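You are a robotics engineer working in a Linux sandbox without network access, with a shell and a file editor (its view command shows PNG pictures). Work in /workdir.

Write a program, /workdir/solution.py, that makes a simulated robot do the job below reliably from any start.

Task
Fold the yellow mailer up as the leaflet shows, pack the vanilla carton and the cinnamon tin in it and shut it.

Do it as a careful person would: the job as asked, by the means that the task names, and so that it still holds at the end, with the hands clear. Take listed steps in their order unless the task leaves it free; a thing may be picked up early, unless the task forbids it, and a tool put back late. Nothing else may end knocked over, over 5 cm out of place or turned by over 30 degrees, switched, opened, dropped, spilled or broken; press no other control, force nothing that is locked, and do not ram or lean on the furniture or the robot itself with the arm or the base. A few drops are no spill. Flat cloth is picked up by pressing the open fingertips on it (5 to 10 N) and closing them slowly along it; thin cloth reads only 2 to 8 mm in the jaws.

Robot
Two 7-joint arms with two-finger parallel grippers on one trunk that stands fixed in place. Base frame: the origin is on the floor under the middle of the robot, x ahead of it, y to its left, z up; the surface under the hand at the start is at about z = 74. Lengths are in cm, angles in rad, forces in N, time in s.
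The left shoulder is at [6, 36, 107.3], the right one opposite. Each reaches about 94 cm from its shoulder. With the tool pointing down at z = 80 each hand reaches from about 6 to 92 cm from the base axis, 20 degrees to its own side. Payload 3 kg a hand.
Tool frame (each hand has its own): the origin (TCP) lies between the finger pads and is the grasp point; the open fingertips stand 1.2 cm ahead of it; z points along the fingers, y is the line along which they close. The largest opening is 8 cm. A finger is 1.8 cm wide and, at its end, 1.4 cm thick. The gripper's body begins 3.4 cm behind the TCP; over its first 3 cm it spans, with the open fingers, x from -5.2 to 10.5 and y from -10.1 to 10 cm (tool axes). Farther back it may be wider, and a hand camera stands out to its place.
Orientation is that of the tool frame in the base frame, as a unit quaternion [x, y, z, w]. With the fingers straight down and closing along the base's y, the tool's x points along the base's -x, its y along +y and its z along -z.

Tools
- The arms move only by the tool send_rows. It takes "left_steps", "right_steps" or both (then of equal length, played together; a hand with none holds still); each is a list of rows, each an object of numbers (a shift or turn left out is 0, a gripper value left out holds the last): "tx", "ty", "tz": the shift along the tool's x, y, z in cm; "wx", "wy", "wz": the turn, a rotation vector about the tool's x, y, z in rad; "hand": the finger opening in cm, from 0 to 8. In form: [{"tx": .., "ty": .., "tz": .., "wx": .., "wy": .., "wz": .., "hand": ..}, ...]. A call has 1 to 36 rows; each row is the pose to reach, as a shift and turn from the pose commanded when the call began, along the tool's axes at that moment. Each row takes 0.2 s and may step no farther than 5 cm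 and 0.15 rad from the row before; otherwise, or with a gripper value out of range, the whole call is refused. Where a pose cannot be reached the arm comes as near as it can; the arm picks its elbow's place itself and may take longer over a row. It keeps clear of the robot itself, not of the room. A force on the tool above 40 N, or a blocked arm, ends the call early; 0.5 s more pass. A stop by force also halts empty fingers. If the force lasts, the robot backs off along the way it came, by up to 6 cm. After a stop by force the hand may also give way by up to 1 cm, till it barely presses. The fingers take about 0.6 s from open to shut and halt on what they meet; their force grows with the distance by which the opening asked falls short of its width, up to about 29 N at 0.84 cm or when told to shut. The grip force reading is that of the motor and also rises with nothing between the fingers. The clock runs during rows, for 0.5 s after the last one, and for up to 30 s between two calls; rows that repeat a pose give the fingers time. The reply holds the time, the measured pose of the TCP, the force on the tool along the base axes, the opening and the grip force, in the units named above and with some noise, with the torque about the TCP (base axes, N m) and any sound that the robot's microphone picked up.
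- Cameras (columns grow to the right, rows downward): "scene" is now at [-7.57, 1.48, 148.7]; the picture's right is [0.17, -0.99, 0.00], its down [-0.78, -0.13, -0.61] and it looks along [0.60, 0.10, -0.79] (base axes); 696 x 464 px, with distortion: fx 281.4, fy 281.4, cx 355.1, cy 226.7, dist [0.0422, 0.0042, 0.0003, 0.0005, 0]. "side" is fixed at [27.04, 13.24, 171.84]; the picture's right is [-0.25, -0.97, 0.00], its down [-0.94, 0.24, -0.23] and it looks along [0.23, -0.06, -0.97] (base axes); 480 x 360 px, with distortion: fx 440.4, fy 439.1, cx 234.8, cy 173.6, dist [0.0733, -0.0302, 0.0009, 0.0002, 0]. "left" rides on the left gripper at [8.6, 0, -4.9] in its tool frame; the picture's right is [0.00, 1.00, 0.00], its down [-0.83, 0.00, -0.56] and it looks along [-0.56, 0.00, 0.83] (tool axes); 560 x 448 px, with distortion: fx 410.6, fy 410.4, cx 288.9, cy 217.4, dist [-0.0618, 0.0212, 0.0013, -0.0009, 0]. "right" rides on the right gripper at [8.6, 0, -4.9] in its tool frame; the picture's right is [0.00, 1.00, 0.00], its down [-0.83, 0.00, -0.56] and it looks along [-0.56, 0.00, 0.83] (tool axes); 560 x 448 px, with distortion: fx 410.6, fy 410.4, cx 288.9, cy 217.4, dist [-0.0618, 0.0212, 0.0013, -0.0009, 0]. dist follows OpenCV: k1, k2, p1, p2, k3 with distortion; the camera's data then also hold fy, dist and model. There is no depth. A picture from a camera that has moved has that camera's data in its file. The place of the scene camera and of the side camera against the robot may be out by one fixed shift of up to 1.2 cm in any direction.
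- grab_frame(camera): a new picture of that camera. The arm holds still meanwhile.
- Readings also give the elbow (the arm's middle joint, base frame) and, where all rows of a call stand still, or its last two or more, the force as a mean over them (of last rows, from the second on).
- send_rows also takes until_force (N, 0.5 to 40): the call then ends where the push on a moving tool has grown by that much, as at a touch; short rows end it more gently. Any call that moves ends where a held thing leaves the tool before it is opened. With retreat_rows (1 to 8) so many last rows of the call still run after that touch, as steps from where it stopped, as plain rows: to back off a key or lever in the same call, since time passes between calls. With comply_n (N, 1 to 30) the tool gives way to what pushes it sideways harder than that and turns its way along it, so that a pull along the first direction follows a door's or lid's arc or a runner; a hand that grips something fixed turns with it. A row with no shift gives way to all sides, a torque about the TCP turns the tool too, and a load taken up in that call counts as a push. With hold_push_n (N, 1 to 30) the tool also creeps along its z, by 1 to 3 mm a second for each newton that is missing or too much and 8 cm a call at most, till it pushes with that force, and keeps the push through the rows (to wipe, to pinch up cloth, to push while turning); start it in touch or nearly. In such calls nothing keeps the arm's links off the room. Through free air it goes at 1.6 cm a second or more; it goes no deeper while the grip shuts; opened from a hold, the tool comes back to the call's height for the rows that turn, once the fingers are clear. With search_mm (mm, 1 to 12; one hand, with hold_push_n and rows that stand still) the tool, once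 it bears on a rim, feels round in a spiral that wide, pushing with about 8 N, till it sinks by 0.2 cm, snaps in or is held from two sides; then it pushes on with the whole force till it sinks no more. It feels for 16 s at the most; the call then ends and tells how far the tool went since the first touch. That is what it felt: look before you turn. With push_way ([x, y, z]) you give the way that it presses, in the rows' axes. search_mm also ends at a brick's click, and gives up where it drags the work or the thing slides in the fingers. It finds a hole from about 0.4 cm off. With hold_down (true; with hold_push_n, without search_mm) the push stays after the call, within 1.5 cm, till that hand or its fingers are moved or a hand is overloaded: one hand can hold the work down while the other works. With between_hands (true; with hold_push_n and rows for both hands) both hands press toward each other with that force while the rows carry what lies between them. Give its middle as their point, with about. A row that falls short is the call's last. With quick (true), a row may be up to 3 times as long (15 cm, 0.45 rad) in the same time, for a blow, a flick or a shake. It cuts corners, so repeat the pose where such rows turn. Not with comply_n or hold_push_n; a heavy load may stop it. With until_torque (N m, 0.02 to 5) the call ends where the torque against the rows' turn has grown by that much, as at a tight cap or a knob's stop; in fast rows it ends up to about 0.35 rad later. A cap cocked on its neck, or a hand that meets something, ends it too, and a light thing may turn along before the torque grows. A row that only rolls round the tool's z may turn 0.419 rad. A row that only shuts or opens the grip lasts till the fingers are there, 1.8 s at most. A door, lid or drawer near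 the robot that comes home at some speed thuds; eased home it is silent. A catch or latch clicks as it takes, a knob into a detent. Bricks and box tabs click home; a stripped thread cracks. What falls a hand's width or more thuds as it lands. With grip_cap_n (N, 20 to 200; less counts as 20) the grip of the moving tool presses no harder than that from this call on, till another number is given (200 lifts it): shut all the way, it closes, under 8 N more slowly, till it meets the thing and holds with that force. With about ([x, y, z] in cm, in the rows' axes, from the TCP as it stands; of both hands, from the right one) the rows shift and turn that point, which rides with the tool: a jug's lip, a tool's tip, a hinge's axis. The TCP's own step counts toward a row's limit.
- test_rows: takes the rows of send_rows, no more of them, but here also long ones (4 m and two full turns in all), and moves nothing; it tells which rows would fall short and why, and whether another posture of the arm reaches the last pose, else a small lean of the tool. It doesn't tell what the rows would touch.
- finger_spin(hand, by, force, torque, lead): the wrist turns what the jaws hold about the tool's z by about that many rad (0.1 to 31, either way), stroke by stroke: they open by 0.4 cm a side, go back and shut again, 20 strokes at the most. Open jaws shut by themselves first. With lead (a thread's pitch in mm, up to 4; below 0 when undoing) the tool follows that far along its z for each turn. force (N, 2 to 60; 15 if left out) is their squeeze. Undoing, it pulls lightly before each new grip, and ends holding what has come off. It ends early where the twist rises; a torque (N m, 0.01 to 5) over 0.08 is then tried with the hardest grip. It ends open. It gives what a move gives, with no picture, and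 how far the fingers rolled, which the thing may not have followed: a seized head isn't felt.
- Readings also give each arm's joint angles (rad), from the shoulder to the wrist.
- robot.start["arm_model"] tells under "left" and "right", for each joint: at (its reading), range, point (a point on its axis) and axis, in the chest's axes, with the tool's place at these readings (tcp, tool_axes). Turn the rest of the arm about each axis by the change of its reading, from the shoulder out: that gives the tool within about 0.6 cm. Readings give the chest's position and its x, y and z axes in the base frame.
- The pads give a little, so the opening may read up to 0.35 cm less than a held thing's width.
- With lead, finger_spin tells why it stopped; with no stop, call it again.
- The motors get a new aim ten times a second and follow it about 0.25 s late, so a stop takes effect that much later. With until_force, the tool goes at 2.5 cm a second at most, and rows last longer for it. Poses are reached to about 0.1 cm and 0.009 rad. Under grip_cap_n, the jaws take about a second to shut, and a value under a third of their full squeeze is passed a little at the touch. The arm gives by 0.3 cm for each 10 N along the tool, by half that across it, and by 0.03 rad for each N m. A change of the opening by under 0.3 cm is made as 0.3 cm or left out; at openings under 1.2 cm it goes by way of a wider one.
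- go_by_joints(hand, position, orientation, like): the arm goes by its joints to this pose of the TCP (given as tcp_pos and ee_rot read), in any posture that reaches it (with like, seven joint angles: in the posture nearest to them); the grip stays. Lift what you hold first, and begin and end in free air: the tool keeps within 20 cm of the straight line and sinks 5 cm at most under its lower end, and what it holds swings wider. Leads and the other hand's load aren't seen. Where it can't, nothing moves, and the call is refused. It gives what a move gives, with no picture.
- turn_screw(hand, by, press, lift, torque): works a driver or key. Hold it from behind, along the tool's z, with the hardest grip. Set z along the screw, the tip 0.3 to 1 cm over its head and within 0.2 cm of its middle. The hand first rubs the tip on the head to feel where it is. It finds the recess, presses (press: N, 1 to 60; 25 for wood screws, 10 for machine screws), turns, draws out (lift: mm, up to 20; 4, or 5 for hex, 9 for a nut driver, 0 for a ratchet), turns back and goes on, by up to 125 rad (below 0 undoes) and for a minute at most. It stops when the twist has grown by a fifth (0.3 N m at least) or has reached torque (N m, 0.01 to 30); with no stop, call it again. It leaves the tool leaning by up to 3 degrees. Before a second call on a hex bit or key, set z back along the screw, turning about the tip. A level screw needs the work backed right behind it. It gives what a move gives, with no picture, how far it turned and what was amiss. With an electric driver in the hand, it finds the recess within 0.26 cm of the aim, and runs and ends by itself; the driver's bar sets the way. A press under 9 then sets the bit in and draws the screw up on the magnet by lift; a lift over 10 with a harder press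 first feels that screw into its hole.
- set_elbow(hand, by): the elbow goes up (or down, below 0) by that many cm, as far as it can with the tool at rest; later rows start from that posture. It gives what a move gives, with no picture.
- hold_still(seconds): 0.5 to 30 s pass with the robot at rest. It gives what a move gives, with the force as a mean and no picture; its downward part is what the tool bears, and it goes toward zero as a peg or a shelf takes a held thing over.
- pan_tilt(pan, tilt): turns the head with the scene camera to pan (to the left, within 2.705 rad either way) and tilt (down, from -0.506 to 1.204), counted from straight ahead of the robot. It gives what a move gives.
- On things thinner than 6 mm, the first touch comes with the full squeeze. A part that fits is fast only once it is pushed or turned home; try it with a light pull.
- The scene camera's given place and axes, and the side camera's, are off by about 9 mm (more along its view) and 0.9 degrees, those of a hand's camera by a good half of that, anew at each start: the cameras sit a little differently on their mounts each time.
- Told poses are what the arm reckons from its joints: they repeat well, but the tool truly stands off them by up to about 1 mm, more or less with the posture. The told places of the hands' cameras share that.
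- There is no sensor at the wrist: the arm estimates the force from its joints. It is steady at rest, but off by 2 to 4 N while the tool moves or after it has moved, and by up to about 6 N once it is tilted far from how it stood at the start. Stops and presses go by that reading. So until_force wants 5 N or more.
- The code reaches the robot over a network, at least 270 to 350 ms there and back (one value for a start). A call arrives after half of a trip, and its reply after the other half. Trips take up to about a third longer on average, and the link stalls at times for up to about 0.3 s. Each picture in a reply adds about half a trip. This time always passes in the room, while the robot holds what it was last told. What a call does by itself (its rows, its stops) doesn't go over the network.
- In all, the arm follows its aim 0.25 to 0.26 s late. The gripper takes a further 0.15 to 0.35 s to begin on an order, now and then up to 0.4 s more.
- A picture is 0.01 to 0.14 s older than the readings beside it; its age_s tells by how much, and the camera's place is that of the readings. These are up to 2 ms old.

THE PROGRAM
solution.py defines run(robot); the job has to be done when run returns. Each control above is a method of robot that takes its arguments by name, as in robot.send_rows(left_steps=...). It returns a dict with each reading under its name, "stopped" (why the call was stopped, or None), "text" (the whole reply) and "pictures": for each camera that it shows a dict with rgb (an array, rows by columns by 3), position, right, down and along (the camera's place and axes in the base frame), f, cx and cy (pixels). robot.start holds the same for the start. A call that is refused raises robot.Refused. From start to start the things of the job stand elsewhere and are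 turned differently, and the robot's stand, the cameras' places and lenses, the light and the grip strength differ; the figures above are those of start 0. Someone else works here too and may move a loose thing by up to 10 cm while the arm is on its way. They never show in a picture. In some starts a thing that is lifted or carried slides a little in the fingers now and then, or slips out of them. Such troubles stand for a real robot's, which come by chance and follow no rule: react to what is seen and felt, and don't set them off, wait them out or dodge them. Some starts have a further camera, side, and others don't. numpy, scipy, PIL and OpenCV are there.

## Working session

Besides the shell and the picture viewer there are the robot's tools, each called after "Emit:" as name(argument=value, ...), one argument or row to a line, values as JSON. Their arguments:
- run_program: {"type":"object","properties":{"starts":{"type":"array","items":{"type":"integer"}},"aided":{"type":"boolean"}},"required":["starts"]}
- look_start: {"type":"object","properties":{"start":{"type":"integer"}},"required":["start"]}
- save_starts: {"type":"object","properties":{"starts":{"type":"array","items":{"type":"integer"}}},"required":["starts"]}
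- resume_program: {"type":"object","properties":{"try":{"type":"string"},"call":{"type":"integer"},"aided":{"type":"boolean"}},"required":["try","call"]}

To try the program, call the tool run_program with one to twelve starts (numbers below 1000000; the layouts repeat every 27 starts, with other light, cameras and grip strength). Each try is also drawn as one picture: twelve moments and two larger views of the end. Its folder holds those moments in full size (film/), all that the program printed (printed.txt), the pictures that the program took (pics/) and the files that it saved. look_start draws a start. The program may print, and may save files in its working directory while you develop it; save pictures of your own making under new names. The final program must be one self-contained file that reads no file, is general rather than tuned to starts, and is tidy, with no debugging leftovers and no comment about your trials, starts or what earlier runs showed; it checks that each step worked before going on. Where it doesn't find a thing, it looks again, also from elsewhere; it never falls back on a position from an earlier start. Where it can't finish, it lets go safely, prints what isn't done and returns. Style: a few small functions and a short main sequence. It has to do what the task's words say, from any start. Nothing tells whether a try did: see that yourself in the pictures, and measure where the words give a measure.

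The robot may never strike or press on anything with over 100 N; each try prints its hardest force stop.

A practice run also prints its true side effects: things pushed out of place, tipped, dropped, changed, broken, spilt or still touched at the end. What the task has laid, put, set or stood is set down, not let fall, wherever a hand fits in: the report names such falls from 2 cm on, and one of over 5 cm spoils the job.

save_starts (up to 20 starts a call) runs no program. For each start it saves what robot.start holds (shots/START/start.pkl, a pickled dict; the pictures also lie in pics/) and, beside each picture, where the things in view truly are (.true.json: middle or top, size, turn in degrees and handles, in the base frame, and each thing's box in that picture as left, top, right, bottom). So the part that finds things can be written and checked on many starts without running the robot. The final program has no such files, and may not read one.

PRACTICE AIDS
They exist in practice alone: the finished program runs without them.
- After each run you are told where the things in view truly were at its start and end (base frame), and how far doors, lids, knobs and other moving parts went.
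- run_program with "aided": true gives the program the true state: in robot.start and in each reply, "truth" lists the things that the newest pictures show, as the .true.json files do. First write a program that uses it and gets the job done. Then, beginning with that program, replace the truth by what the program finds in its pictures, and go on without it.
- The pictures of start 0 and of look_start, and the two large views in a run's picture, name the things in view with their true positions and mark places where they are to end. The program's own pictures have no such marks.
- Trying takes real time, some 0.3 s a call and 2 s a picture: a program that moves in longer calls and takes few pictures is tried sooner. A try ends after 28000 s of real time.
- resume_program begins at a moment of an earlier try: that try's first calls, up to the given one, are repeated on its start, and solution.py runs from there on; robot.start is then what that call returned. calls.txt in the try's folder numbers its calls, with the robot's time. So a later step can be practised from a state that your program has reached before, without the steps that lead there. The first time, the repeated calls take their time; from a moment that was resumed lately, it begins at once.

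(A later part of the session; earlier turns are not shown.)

View /workdir/v/a.png

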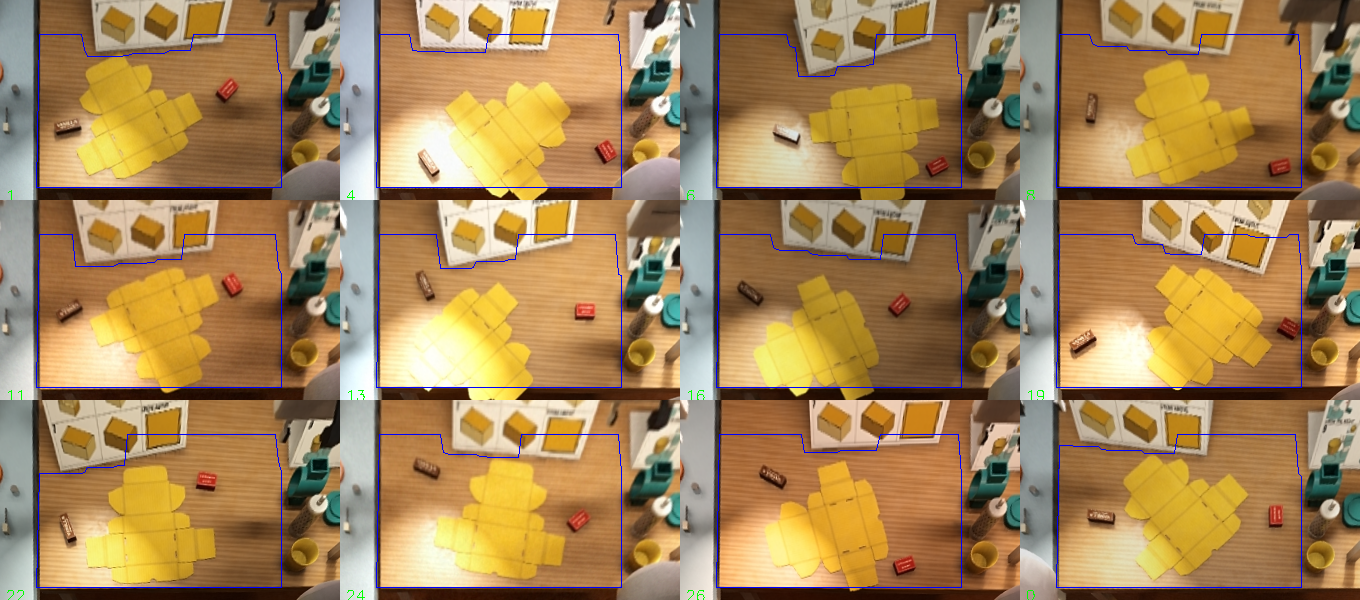

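```bash
cd /workdir; ls; ls dev; wc -l dev/*.py; cat dev/base.py
```

```text
dev
ls_truth.py
pics
runs
shots
solution.py
start0
v
a.st
avg.npy
b.st
base.py
c.st
cal.pkl
d.st
dbg.py
dry.py
f.sh
fold.py
k1.py
k2.py
k3.py
k4.py
kd.py
kin.py
lib0.py
lib1.py
loc.py
mk.sh
prep.py
room.py
see.py
sim.py
sw.py
t1.py
t2.py
t3.py
t4.py
t5.py
tables.pkl
v1.py
v2.py
v3.py
viz.py
vt.py
  162 dev/base.py
   26 dev/dbg.py
    7 dev/dry.py
  239 dev/fold.py
    9 dev/k1.py
   27 dev/k2.py
   17 dev/k3.py
   20 dev/k4.py
   31 dev/kd.py
   24 dev/kin.py
   28 dev/lib0.py
   71 dev/lib1.py
   15 dev/loc.py
  217 dev/prep.py
   11 dev/room.py
  232 dev/see.py
  181 dev/sim.py
   40 dev/sw.py
   21 dev/t1.py
    5 dev/t2.py
   14 dev/t3.py
    8 dev/t4.py
   29 dev/t5.py
   12 dev/v1.py
    9 dev/v2.py
   12 dev/v3.py
   28 dev/viz.py
   15 dev/vt.py
 1510 total
import re
from collections import namedtuple
from itertools import product, takewhile

import cv2
import numpy as np
from scipy.ndimage import minimum_filter1d
from scipy.optimize import least_squares
from scipy.spatial.transform import Rotation as Rot

LEFT, RIGHT = -1, 1
NAME = {LEFT: "left", RIGHT: "right"}
TIP = 1.2
REST_POSTURE = [-1.42, 0.7, 1.48, 2.15, -0.8, 1.08, 0.47]
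EDGE_POSTURE = [-0.9, 1.05, 1.85, 2.4, -1.05, 1.28, 0.05]


def sin(degrees):
    return np.sin(np.radians(degrees))


def cos(degrees):
    return np.cos(np.radians(degrees))


def unit(v):
    return np.asarray(v, float) / np.linalg.norm(v)


def turn(axis, degrees):
    return Rot.from_rotvec(unit(axis) * np.radians(degrees)).as_matrix()


def sweep(a, b, step=5.0):
    """Evenly spaced values after a, up to and including b."""
    return np.linspace(a, b, int(np.ceil(abs(b - a) / step)) + 1)[1:]


def wrap(degrees):
    return (degrees + 180) % 360 - 180


class GiveUp(Exception):
    """The job cannot go on."""


def require(condition, what):
    if not condition:
        raise GiveUp(what)


class Frame:
    """A place and a set of axes in the base frame."""

    def __init__(self, origin, axes):
        self.origin, self.axes = np.asarray(origin, float), axes

    @classmethod
    def flat(cls, x, y, z, yaw):
        return cls((x, y, z), turn((0, 0, 1), yaw))

    @property
    def yaw(self):
        return np.degrees(np.arctan2(self.axes[1, 0], self.axes[0, 0]))

    def out(self, points):
        return np.asarray(points, float) @ self.axes.T + self.origin

    def into(self, points):
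        return (np.asarray(points, float) - self.origin) @ self.axes

    def near(self, other, distance, degrees):
        return np.linalg.norm(self.origin - other.origin) < distance and abs(wrap(self.yaw - other.yaw)) < degrees

    def shifted(self, shift):
        return Frame(self.out(shift), self.axes)

    def turned(self, point, axis, degrees):
        spin = turn(axis, degrees)
        return Frame(self.out(point - spin @ point), self.axes @ spin)

    def pose(self, side, tip, along=(0, 0, -1), camera=(1, 0, 0), grip=None):
        """Tool pose from the fingertips' place, the fingers' way and the camera's side, mirrored for LEFT."""
        mirror = np.array([side, 1, 1])
        z = unit(mirror * along)
        x = unit(mirror * camera - z * (z @ (mirror * camera)))
        return self.out(mirror * tip - TIP * z), self.axes @ np.stack([x, np.cross(z, x), z], 1), grip


def rest_pose(side, camera=(0, -1, 0)):
    return Frame.flat(0, 0, 0, -90).pose(side, (40, 60, 96), camera=camera)


class Arms:
    """Moves the hands through lists of poses and keeps track of what they were last told."""

    def __init__(self, robot):
        self.robot, self.reply = robot, robot.start
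        self.aim = {side: self.pose(side) for side in NAME}

    def read(self, side, what):
        return np.array(self.reply[f"{NAME[side]}_{what}"], float)

    def pose(self, side):
        return self.read(side, "tcp_pos"), Rot.from_quat(self.read(side, "ee_rot")).as_matrix()

    def _dense(self, side, poses, step):
        (p0, r0), rows = self.aim[side], []
        for p, r, grip in poses:
            spin = Rot.from_matrix(r0.T @ r).as_rotvec()
            n = int(max(1, np.ceil(max(np.linalg.norm(p - p0) / step, np.linalg.norm(spin) / 0.14) - 1e-6)))
            rows += [(p0 + (p - p0) * i / n, r0 @ Rot.from_rotvec(spin * i / n).as_matrix(), grip)
                     for i in range(1, n + 1)]
            p0, r0 = p, r
        return rows

    def _row(self, side, p, r, grip):
        p0, r0 = self.aim[side]
        values = [*(r0.T @ (p - p0)), *Rot.from_matrix(r0.T @ r).as_rotvec()]
        row = dict(zip(("tx", "ty", "tz", "wx", "wy", "wz"), map(float, values)))
        return row if grip is None else dict(row, hand=float(grip))

    def move(self, ways, step=3.0, **options):
        """Plays the poses of one or both hands; returns why it was stopped, or None."""
        ways = {side: self._dense(side, poses, step) for side, poses in ways.items()}
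        count, first = max(map(len, ways.values())), 0
        ways = {side: rows + rows[-1:] * (count - len(rows)) for side, rows in ways.items()}
        while first < count:
            part = {side: rows[first:first + 36] for side, rows in ways.items()}
            steps = {NAME[side] + "_steps": [self._row(side, *row) for row in rows] for side, rows in part.items()}
            self.reply = self.robot.send_rows(**steps, **options)
            trouble = self.reply["stopped"] or ("out of reach" if "out of reach" in self.reply["text"] else None)
            for side, rows in part.items():
                self.aim[side] = self.pose(side) if trouble else rows[-1][:2]
            if trouble: print('  !', self.reply['t'], repr(trouble)[:60], [l[:200] for l in self.reply['text'].split('\n') if 'stopped' in l or 'reach' in l])  # DEV
            [print('  ~', self.reply['t'], l[:150]) for l in self.reply['text'].split('\n') if re.search('click|sound|thud|crack|heard', l)]  # DEV
            if trouble and "left the tool" in self.reply["text"]:
                done = first + int(re.search(r"in row (\d+)", self.reply["text"])[1])
                return self.move({side: rows[max(first, done - 2):] for side, rows in ways.items()}, 4.9, **options)
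            if trouble:
                return trouble
            first += 36
        return None

    def shift(self, side, by, step=3.0, **options):
        p, r = self.aim[side]
        return self.move({side: [(p + by, r, None)]}, step, **options)

    def grip(self, side, opening, **options):
        self.move({side: [(*self.aim[side], opening)] * 3}, **options)
        return float(self.read(side, "gripper_width"))

    def swing(self, side, pose, posture):
        """Goes through free air to a pose, with the arm as near to this posture as it can be."""
        self.reply = self.robot.go_by_joints(hand=NAME[side], position=pose[0].tolist(), like=posture,
                                             orientation=Rot.from_matrix(pose[1]).as_quat().tolist())
        self.aim[side] = pose[:2]

    def rest(self, *sides):
        self.move({side: [rest_pose(side)] for side in sides}, step=4.5)
        for side in sides:
            self.swing(side, rest_pose(side), REST_POSTURE)
```

```bash
cd /workdir; cat dev/see.py
```

```text
TABLE_Z, CLEAR_WIDTH, CARD, ITEM_HEIGHT = 74.0, 81.0, 0.28, 1.7
Item = namedtuple("Item", "name size red side")
CARTON = Item("vanilla carton", (3.0, 8.5), (0.04, 0.22), LEFT)
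TIN = Item("cinnamon tin", (4.2, 6.2), (0.16, 1.0), RIGHT)
HALF_OUTLINE = np.array([
    (1.1, -11.27), (8.4, -11.25), (8.7, -11.05), (10.9, -10.93), (13.47, -9.5), (13.47, -5.58), (14.6, -5.53),
    (15, -5.12), (21.15, -4.85), (21.15, 4.85), (15, 5.12), (14.6, 5.53), (13.47, 5.58), (13.47, 9.5), (10.9, 10.93),
    (8.7, 11.05), (8.2, 11.5), (9.7, 12.25), (11.1, 13.5), (12.72, 15.9), (12.72, 19.3), (7.85, 21), (7.7, 21.7),
    (7.27, 21.8), (7.27, 25.1), (6.7, 26.25), (5.4, 26.98)])
OUTLINE = np.vstack([HALF_OUTLINE, HALF_OUTLINE[::-1] * (-1, 1)])


class View:
    """A picture, with its camera's pose corrected by `error` (a shift and a turn in the camera's axes)."""

    def __init__(self, picture, error):
        self.picture, self.error = picture, error
        self.rgb = picture["rgb"].astype(np.float32)
        self.axes = np.stack([picture["right"], picture["down"], picture["along"]], 1)

    def project(self, points):
        c = self.picture
        seen = (np.asarray(points) - c["position"]) @ self.axes @ Rot.from_rotvec(self.error[3:]).as_matrix()
        seen = seen - self.error[:3]
        x, y = np.moveaxis(seen[..., :2] / np.maximum(seen[..., 2:], 1), -1, 0)
        k1, k2, p1, p2, k3 = c.get("dist", np.zeros(5))
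        r = np.minimum(x * x + y * y, 3)
        bulge = 1 + r * (k1 + r * (k2 + r * k3))
        return np.stack([c["cx"] + c["f"] * (x * bulge + 2 * p1 * x * y + p2 * (r + 2 * x * x)),
                         c["cy"] + c.get("fy", c["f"]) * (y * bulge + 2 * p2 * x * y + p1 * (r + 2 * y * y))], -1)

    def sample(self, points):
        """Colours at a 2-d array of points; NaN outside the picture."""
        return cv2.remap(self.rgb, self.project(points).astype(np.float32), None, cv2.INTER_LINEAR,
                         borderValue=(np.nan,) * 3)

    def plan(self, frame, xs, ys):
        """The picture as a map of this frame's xy plane, indexed [x, y]."""
        return self.sample(frame.out(np.stack(np.meshgrid(xs, ys, [0.0], indexing="ij"), -1)[:, :, 0]))


def yellowness(rgb):
    r, g, b = np.moveaxis(rgb, -1, 0)
    return (2 * g - 0.7 * r - 1.3 * b) / (r + g + b + 60)


def match(view, feature, outlines, middle, span, step):
    """Best fit of the outlines, keyed by yaw, within `span` of `middle`: its score (up to 1) and its frame."""
    size = int(max(np.abs(outline).max() for outline in outlines.values()) / step) + 5
    grid = step * np.arange(-size - span // step, size + span // step + 1)
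    plan = feature(view.plan(Frame.flat(*middle, 0), grid, grid))
    slopes = np.nan_to_num(np.dstack(np.gradient(cv2.GaussianBlur(plan, None, 1.2))))
    slopes /= np.linalg.norm(slopes, axis=2, keepdims=True) + 0.01
    fits = []
    for yaw, outline in outlines.items():
        shape = np.zeros((2 * size + 1,) * 2, np.float32)
        cv2.fillPoly(shape, [np.int32((outline[:, ::-1] / step + size) * 16)], 1, shift=4)
        border = np.dstack(np.gradient(cv2.GaussianBlur(shape, None, 1.2)))
        score = cv2.matchTemplate(slopes, border, cv2.TM_CCORR) / np.linalg.norm(border, axis=2).sum()
        i, j = np.unravel_index(score.argmax(), score.shape)
        fits.append((score[i, j], middle[0] + grid[i + size], middle[1] + grid[j + size], TABLE_Z, yaw))
    return max(fits)[0], Frame.flat(*max(fits)[1:])


def spun(outline, yaw):
    return outline @ turn((0, 0, 1), yaw)[:2, :2].T


def match_blank(view, near=None):
    yaws = np.arange(0, 360, 3) if near is None else near.yaw + np.arange(-6, 7, 1.5)
    middle, span = ((55, 0), 40) if near is None else (near.origin[:2], 6)
    return match(view, yellowness, {yaw: spun(OUTLINE, yaw) for yaw in yaws}, (*middle, TABLE_Z + CARD), span, 0.5)


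def match_item(view, item, near):
    """Fits the item's silhouette, top and sides together, in a close view; None if it is not there."""
    def contrast(rgb):
        rgb = cv2.GaussianBlur(rgb, None, 1)
        return darkness(rgb) - 3 * yellowness(rgb)
    camera = view.picture["position"]
    tops = {yaw: spun(rectangle(*item.size), yaw) for yaw in range(0, 180, 2)}
    for span in (12, 2):
        foot = (camera - near)[:2] * ITEM_HEIGHT / (camera[2] - TABLE_Z)
        outlines = {yaw: cv2.convexHull(np.float32([*top, *(top + foot)]))[:, 0] for yaw, top in tops.items()}
        score, frame = match(view, contrast, outlines, (*near[:2], TABLE_Z + ITEM_HEIGHT), span, 0.05 + span / 80)
        near = frame.origin
    top = view.plan(frame.shifted((0, 0, ITEM_HEIGHT)), *(np.linspace(-0.45, 0.45, 20) * s for s in item.size))
    red = np.percentile(redness(np.nan_to_num(top)), 75)
    print('   item', item.name, round(float(score), 2), round(float(red), 2), near.round(2), frame.yaw.round())  # DEV
    return frame if score > 0.44 and (red > 0.24) == (item is TIN) else None


def redness(rgb):
    r, g, b = np.moveaxis(rgb, -1, 0)
    return (r - g) / (r + g + b + 60)


def darkness(rgb):
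    return -0.25 * np.log(rgb[..., 1] + 20)


def search_item(view, item, low, high):
    """Dark patches of the item's size and colour that have a lighter ground on all sides, the best first."""
    step, found = 0.25, []
    middle, span = (low + high) / 2, np.linalg.norm(high - low) / 2 + 8
    grid = np.arange(-span, span, step)
    wide, long = (int(length / step) | 1 for length in item.size)
    for yaw in range(0, 180, 10):
        frame = Frame.flat(*middle, TABLE_Z + ITEM_HEIGHT / 2, yaw)
        plan = np.nan_to_num(view.plan(frame, grid, grid))
        dark = cv2.morphologyEx(darkness(plan), cv2.MORPH_CLOSE, np.ones((5, 5)))
        sides = [np.roll(cv2.blur(dark, box), way * (length // 2 + 7), axis)
                 for axis, box, length in ((0, (long, 4), wide), (1, (4, wide), long)) for way in (-1, 1)]
        score = cv2.blur(dark, (long, wide)) - 0.7 * np.max(sides, 0) - 0.3 * np.mean(sides, 0)
        red = redness(cv2.blur(plan, (long - 4, wide - 4)))
        score *= (red > item.red[0]) & (red < item.red[1])
        for i, j in np.argwhere((score == cv2.dilate(score, np.ones((15, 15)))) & (score > 0.02)):
            x, y, _ = frame.out((grid[i], grid[j], 0))
            if low[0] < x < high[0] and low[1] < y < high[1]:
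                found.append((score[i, j], x, y, TABLE_Z))
    places = []
    for _, *place in sorted(found, reverse=True):
        if all(np.linalg.norm(other - place) > 5 for other in places):
            places.append(np.array(place))
    return places


def rim(corners, z, spacing=0.7):
    """Points along a counter-clockwise polygon at height z, with their outward normals."""
    points, normals = [], []
    for a, b in zip(corners, np.roll(corners, -1, 0)):
        for t in np.arange(0.5, np.linalg.norm(b - a) - 0.3, spacing):
            points.append([*(a + t * unit(b - a)), z])
            normals.append([unit(b - a)[1], -unit(b - a)[0], 0])
    return np.array(points), np.array(normals)


BLANK_RIM = rim(OUTLINE, CARD)


def find_edges(view, frame, model, reach, feature=yellowness, least=0.025):
    """Looks along the model's normals for the steepest fall of `feature`.

    Returns the model points that have one, and for each a line in the picture (normal and offset)."""
    points, normals = frame.out(model[0]), model[1] @ frame.axes.T
    start = view.project(points)
    pixel = 0.1 / np.linalg.norm(view.project(points + 0.1 * normals) - start, axis=1).clip(0.05)
    count = int(reach / np.median(pixel) * 2) + 5
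    offsets = np.arange(-count, count + 1) * pixel[:, None] / 2
    profile = feature(view.sample(points[:, None] + offsets[..., None] * normals[:, None]))
    fall = np.nan_to_num(sum(profile[:, k:k - 8 or None] * w for k, w in enumerate((1, 2, 3, 2, 0, -2, -3, -2, -1))) / 8)
    best = fall[:, 1:-1].argmax(1) + 1
    before, peak, after = (fall[np.arange(len(fall)), best + k] for k in (-1, 0, 1))
    offset = (best + 4 - count + (after - before) / (2 * (2 * peak - before - after) + 1e-9)) * pixel / 2
    found = points + offset.clip(-2 * reach, 2 * reach)[:, None] * normals
    good = (peak > least) & (peak >= before) & (peak >= after)
    way = view.project(found + 0.1 * np.cross(frame.axes[:, 2], normals)) - view.project(found)
    across = way[:, ::-1] * (1, -1) / np.linalg.norm(way, axis=1, keepdims=True).clip(1e-9)
    return model[0][good], across[good], (across * view.project(found)).sum(1)[good]


def misfit(view, frame, edges):
    points, across, offset = edges
    return (view.project(frame.out(points)) * across).sum(1) - offset


def calibrate(views, errors, near):
    """Fits the cameras' mounting errors to several views of the flat blank, and returns the blank's frame."""
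    frames = [match_blank(view, near)[1] for view in views]
    spread = np.repeat([0.6, 0.012], 3)
    values = np.r_[frames[-1].origin[:2], frames[-1].yaw, np.zeros(6 * len(errors))]

    def residuals(v):
        for error, new in zip(errors, v[3:].reshape(-1, 6)):
            error[:] = new * spread
        frame = Frame.flat(v[0], v[1], TABLE_Z, v[2])
        return np.concatenate([misfit(view, frame, e) for view, e in zip(views, edges)] + [v[3:] * 0.5])
    for reach, slack in ((1.2, 5.0), (0.7, 1.0), (0.4, 0.5)):
        edges = [find_edges(view, frame, BLANK_RIM, reach) for view, frame in zip(views, frames)]
        values = least_squares(residuals, values, loss="soft_l1" if slack > 1 else "cauchy", f_scale=slack).x
        frames = [Frame.flat(values[0], values[1], TABLE_Z, values[2])] * len(views)
    return frames[0], np.mean(np.abs(residuals(values)) < 1)


def refine(view, frame, model, feature=yellowness, reaches=(1.2, 0.6, 0.4)):
    """Slides and turns a frame on the table until the model's edges lie on the picture's; also gives their share."""
    share = 0.0
    for reach in reaches:
        edges = find_edges(view, frame, model, reach, feature)
        if len(edges[0]) < 8:
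            return frame, 0.0
        fit = least_squares(lambda v: misfit(view, Frame.flat(*v[:2], TABLE_Z, v[2]), edges),
                            [*frame.origin[:2], frame.yaw], loss="soft_l1" if reach > 1 else "cauchy")
        frame, share = Frame.flat(*fit.x[:2], TABLE_Z, fit.x[2]), np.sum(np.abs(fit.fun) < 2) / len(model[0])
    return frame, share


class Table:
    """The clear part of the table: its front edge, its two sides, and how far back it reaches at each y."""

    def __init__(self, view):
        xs, self.ys = np.arange(18, 105, 0.25), np.arange(-70, 75, 0.25)
        plan = np.nan_to_num(view.plan(Frame.flat(0, 0, TABLE_Z, 0), xs, self.ys))
        ahead = np.abs(self.ys + 5) < 25
        light = np.median(np.log(plan[xs < 60][:, ahead].sum(2) + 60), 1)
        self.front = xs[np.argmax(light[4:] - light[:-4]) + 2]
        warmth = (plan[..., 0] - plan[..., 2]) / (plan.sum(2) + 60)
        warmth /= np.median(warmth[(xs > self.front + 20) & (xs < self.front + 38)][:, ahead])
        across = np.percentile(warmth[(xs > self.front + 2) & (xs < self.front + 35)], 85, 0)
        self.left = self.ys[np.argmax((across < 0.3) & (self.ys > 0))]
        self.right = self.left - CLEAR_WIDTH
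        taken = cv2.morphologyEx(np.uint8(warmth < 0.6), cv2.MORPH_OPEN, np.ones((17, 17))) | (xs > self.front + 52)[:, None]
        self.backs = minimum_filter1d(xs[np.argmax(taken & (xs > self.front + 38)[:, None], 0)] - 1.5, 25)

    def back(self, y):
        return np.interp(np.minimum(y, self.left - 5), self.ys, self.backs)


def rectangle(width, length):
    return np.array([(1, -1), (1, 1), (-1, 1), (-1, -1)]) * (width / 2, length / 2)


class Eyes:
    """Takes pictures, and keeps each camera's mounting error and where the items were last seen."""

    def __init__(self, robot):
        self.robot, self.seen = robot, {}
        self.errors = {camera: np.zeros(6) for camera in ("scene", "left", "right")}

    def look(self, camera="scene"):
        camera = NAME.get(camera, camera)
        return View(self.robot.grab_frame(camera=camera)["pictures"][camera], self.errors[camera])
```

```bash
cd /workdir; cat dev/prep.py
```

```text
CLEAR_DEPTH, CLEAR_WIDTH = 41, 81
HUB = np.array([0, 4.2, 0])
HAND_CORNERS = np.array([(x, y * s, z) for s in (-1, 1) for x, y, z in (
    (2.8, 10.2, -6), (-2.8, 10.2, -6), (10.9, 1.8, -7), (9.3, 1.8, -4.7), (-5.2, 1.8, -4.8), (0, 5.4, 1.2))])
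CORNERS = {"front": (13.47, -5.55), "rear": (13.47, 5.55), "wing": (7.27, 21.72)}


def clearance(table, pose):
    """How far a hand stays from the things behind and to the right of the table's clear part."""
    x, y, z = (HAND_CORNERS @ pose[1].T + pose[0]).T
    return min((y - table[1] + CLEAR_WIDTH).min(), (table[0] + CLEAR_DEPTH + (z - TABLE_Z) / 4 - x).min())


def look_pose(side, target, azimuth, distance):
    """The hand's camera looks at the target from the robot's side, or from `azimuth` farther outward."""
    way = np.array([sin(azimuth), -cos(azimuth), 0])
    tip = way * (0.56 * distance - 8.6) + (0, 0, 0.83 * distance - 6.1)
    return Frame.flat(*target[:2], TABLE_Z, -90).pose(side, tip, camera=way, grip=8)


def look_from(arms, eyes, side, *where):
    arms.move({side: [look_pose(side, *where)]}, step=4.5)
    return eyes.look(side)


def survey(arms, eyes):
    """Looks at the blank from several places to learn how the cameras sit, and returns the table's corner."""
    for _ in range(3):
        views = [eyes.look()]
        rough = match_blank(views[0])[1]
        middle = np.minimum(rough.out(HUB), (60, 20, TABLE_Z))
        for side in NAME:
            for across, azimuth, distance in ((6, 0, 45), (-6, 0, 32), (-2, 120, 40)):
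                views.append(look_from(arms, eyes, side, middle + (0, across * side, 0), azimuth, distance))
            arms.rest(side)
        quality = calibrate(views, list(eyes.errors.values()), rough)[1]
        print('calibration', round(quality, 2))  # DEV
        if quality > 0.5:
            return find_table(views[0])
    raise GiveUp("the mailer was not found")


def find_blank(eyes):
    for _ in range(3):
        view = eyes.look()
        blank, share = refine(view, match_blank(view)[1], BLANK_RIM)
        if share > 0.5:
            return blank
    raise GiveUp("the flat mailer was lost from sight")


def item_guesses(view, table, item):
    return search_item(view, item, table + (1, -CLEAR_WIDTH + 1), table + (CLEAR_DEPTH + 4, -2))


def find_item(arms, eyes, table, item, keep_off=None):
    """Takes a close look at likely patches, from the head's view and then from the hand's, till one is the item."""
    last = eyes.seen.get(item)
    for across in (None, -20, -40, -60):
        view = eyes.look() if across is None else look_from(arms, eyes, item.side, table + (20, across), 0, 50)
        guesses = sorted(item_guesses(view, table, item), key=lambda p: last is None or np.linalg.norm(p - last) > 3)
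        for guess in guesses[:4]:
            crowded = keep_off is not None and np.linalg.norm(guess - keep_off.origin) < 24
            for azimuth in (0, 60):
                close = look_from(arms, eyes, item.side, guess, azimuth, 40 if crowded else 25)
                if place := match_item(close, item, guess):
                    eyes.seen[item] = place.origin
                    return place
        arms.rest(item.side)
    raise GiveUp(f"the {item.name} was not found")


def item_pose(place, lift=0.0, grip=None, tilt=0.0, lean=0.0):
    """Grip across an item that lies at `place` with its length along that frame's y."""
    tips = np.array([0, -0.5, GRIP_HEIGHT + lift])
    return place.turned(tips, (0, 1, 0), tilt).turned(tips, (1, 0, 0), lean).pose(RIGHT, tips, camera=(0, -1, 0), grip=grip)


def choose_grip(table, item, place):
    """The frame and lean of the plainest grip that keeps the hand off the things around."""
    grips = []
    for spin, twist, lean in product((0, 180, 90, 270)[:4 if item is TIN else 2], (0, -20, 20), (0, -28)):
        frame = place.turned(np.zeros(3), (0, 0, 1), spin + twist)
        outward = wrap(item.side * (frame.yaw + 90))
        if -65 < outward < 150 and not (spin % 180 and twist):
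            room = min(clearance(table, item_pose(frame, lean=lean)), 0)
            grips.append((100 * room - abs(twist) - abs(lean) - spin % 180 - abs(outward) / 50, frame, lean))
    return max(grips, key=lambda grip: grip[0])[1:]


def holds(arms, item):
    return arms.read(item.side, "gripper_width") > 1.2


def pick(arms, item, frame, lean=0.0):
    arms.move({item.side: [item_pose(frame, 13, 8, lean=lean), item_pose(frame, 1.6, lean=lean)]})
    if not arms.move({item.side: [item_pose(frame, lean=lean)]}, step=0.4, until_force=8):
        arms.grip(item.side, 0, grip_cap_n=20)
    print('   pick', item.name, frame.yaw.round(), lean, arms.read(item.side, 'gripper_width'))  # DEV
    return holds(arms, item) and arms.read(item.side, "gripper_width") < item.size[1] + 0.8


def gap(blanks, places):
    """The distance from each place to the nearest of the blank's positions."""
    return np.min([[-cv2.pointPolygonTest(np.float32(OUTLINE), tuple(point[:2]), True) for point in blank.into(places)]
                   for blank in blanks], 0)


def stow(arms, eyes, table, item, path):
    """Lays an item toward the back of the table, beside the lane and off the blank's path."""
    places = np.array([(*(table + (x, -y)), TABLE_Z) for x in range(6, 33, 2) for y in range(4, 72, 2)])
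    cost = np.linalg.norm(places[:, :2] - stowing_place(table, item), axis=1) + 30 * (6.5 - gap(path, places)).clip(0)
    for other in eyes.seen.keys() - {item}:
        cost += 30 * (13 - np.linalg.norm(places - eyes.seen[other], axis=1)).clip(0)
    for _ in range(4):
        frame, lean = choose_grip(table, item, find_item(arms, eyes, table, item, path[0] if len(path) == 1 else None))
        spot = Frame(places[cost.argmin()], frame.axes)
        done = pick(arms, item, frame, lean)
        if done:
            arms.move({item.side: [item_pose(frame, 1.5, lean=lean), item_pose(spot, 1.5, lean=lean)]})
            arms.move({item.side: [item_pose(spot, 0.05, lean=lean)]}, step=0.4, until_force=8)
            done = holds(arms, item)
        arms.grip(item.side, 8, grip_cap_n=200)
        arms.shift(item.side, (0, 0, 14))
        arms.rest(item.side)
        if done:
            eyes.seen[item] = spot.origin
            return
    raise GiveUp(f"the {item.name} could not be moved out of the way")


def where_is(arms, eyes, table, item):
    """The item's place as last seen, if the head's view still shows it there; else it is sought anew."""
    last = eyes.seen.get(item)
    if last is None or not any(np.linalg.norm(p - last) < 2.5 for p in item_guesses(eyes.look(), table, item)):
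        find_item(arms, eyes, table, item)
        arms.rest(item.side)
    return eyes.seen[item]


def lane(table):
    return np.clip(0, table[1] - 48, table[1] - 27)


def stowing_place(table, item):
    return table[0] + 32, np.clip(lane(table) - 24 * item.side, table[1] - 70, table[1] - 4)


def blank_path(table, blank, goal):
    """Frames that take the blank to where it has room to turn, turn it, and take it to its goal."""
    start, end = (np.r_[frame.out(HUB)[:2], wrap(frame.yaw + 90)] for frame in (blank, goal))
    middle = (max(table[0] + 12, 42), lane(table))
    stops = [start, end] if abs(start[2]) < 25 else [start, np.r_[middle, start[2]], np.r_[middle, 0], end]
    path = [blank]
    for a, b in zip(stops, stops[1:]):
        for t in sweep(0, 1, 1 / max(1, np.linalg.norm((b - a) / (1.5, 1.5, 4)))):
            x, y, yaw = a + t * (b - a)
            path.append(Frame.flat(x, y, TABLE_Z, yaw - 90).shifted(-HUB))
    return path


def corner_pose(blank, flap, corner, play=0.15, z=0.03):
    """Closed fingertips in a hollow corner of the blank's outline."""
    x, y = CORNERS[corner]
    return blank.pose(flap, (x + 0.9 + play, y + np.sign(y) * (FINGER + play), z), grip=0)


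def choose_corners(table, path):
    """The two opposite corners, one for each hand, with which the hands can follow the path farthest."""
    def works(blank, corners):
        poses = {side: corner_pose(blank, *corner) for side, corner in corners.items()}
        x, y, _ = poses[LEFT][0] - poses[RIGHT][0]
        return abs(x) < 1.1 * y and all(clearance(table, pose) > -2 for pose in poses.values())
    choices = []
    for far, flap, side in product(("rear", "wing"), NAME, NAME):
        corners = {side: (flap, far), -side: (-flap, "front")}
        choices.append((corners, list(takewhile(lambda blank: works(blank, corners), path))))
    return max(choices, key=lambda choice: len(choice[1]))


def slide_blank(arms, eyes, table, path):
    """Cages the blank between two fingertips and guides it along as much of the path as they can."""
    corners, path = choose_corners(table, path)
    require(len(path) > 1, "the flat mailer lies where the hands cannot turn it")
    print('   slide', corners, len(path))  # DEV

    def way(*stations):
        return {side: [corner_pose(blank, *corner, *how) for blank, *how in stations] for side, corner in corners.items()}
    for side, (above,) in way((path[0], 6, 20)).items():
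        arms.move({side: [rest_pose(side, (1, 0, 0)), above]}, step=4.5)
    arms.move(way((path[0], 1.5, 8), (path[0], 1.5, 0.8)))
    if refine(eyes.look(), path[0], BLANK_RIM)[0].near(path[0], 0.8, 3):
        arms.move(way((path[0], 1.5)), step=0.2)
        arms.move(way((path[0],)), step=0.5)
        arms.move(way(*[(blank,) for blank in path]))
        arms.move(way((path[-1], 0.8), (path[-1], 1.2, 1.5)), step=0.5)
    arms.move({side: [(p + (0, 0, 20), r, None), rest_pose(side, (1, 0, 0))] for side, (p, r) in arms.aim.items()}, step=4.5)
    arms.rest(LEFT, RIGHT)


def bring_to_edge(arms, eyes, table):
    """Clears the items away and lays the blank so that its front wall overhangs the table's edge."""
    goal = Frame.flat(table[0] + HALF_DEPTH + 0.5, lane(table), TABLE_Z, -90)
    for _ in range(14):
        places = {item: where_is(arms, eyes, table, item) for item in (TIN, CARTON)}
        blank = find_blank(eyes); DBG('blank', blank)
        there = blank.near(goal, 0.8, 2.5)
        path = [blank] * 2 if there else blank_path(table, blank, goal)
        in_way = [item for item, place in places.items() if gap(path, [place])[0] < 5.5
                  or there and np.linalg.norm(place[:2] - stowing_place(table, item)) > 3]
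        if in_way:
            stow(arms, eyes, table, in_way[0], path)
        elif there:
            return blank
        else:
            slide_blank(arms, eyes, table, path)
    raise GiveUp("the flat mailer could not be brought to the table's edge")
```

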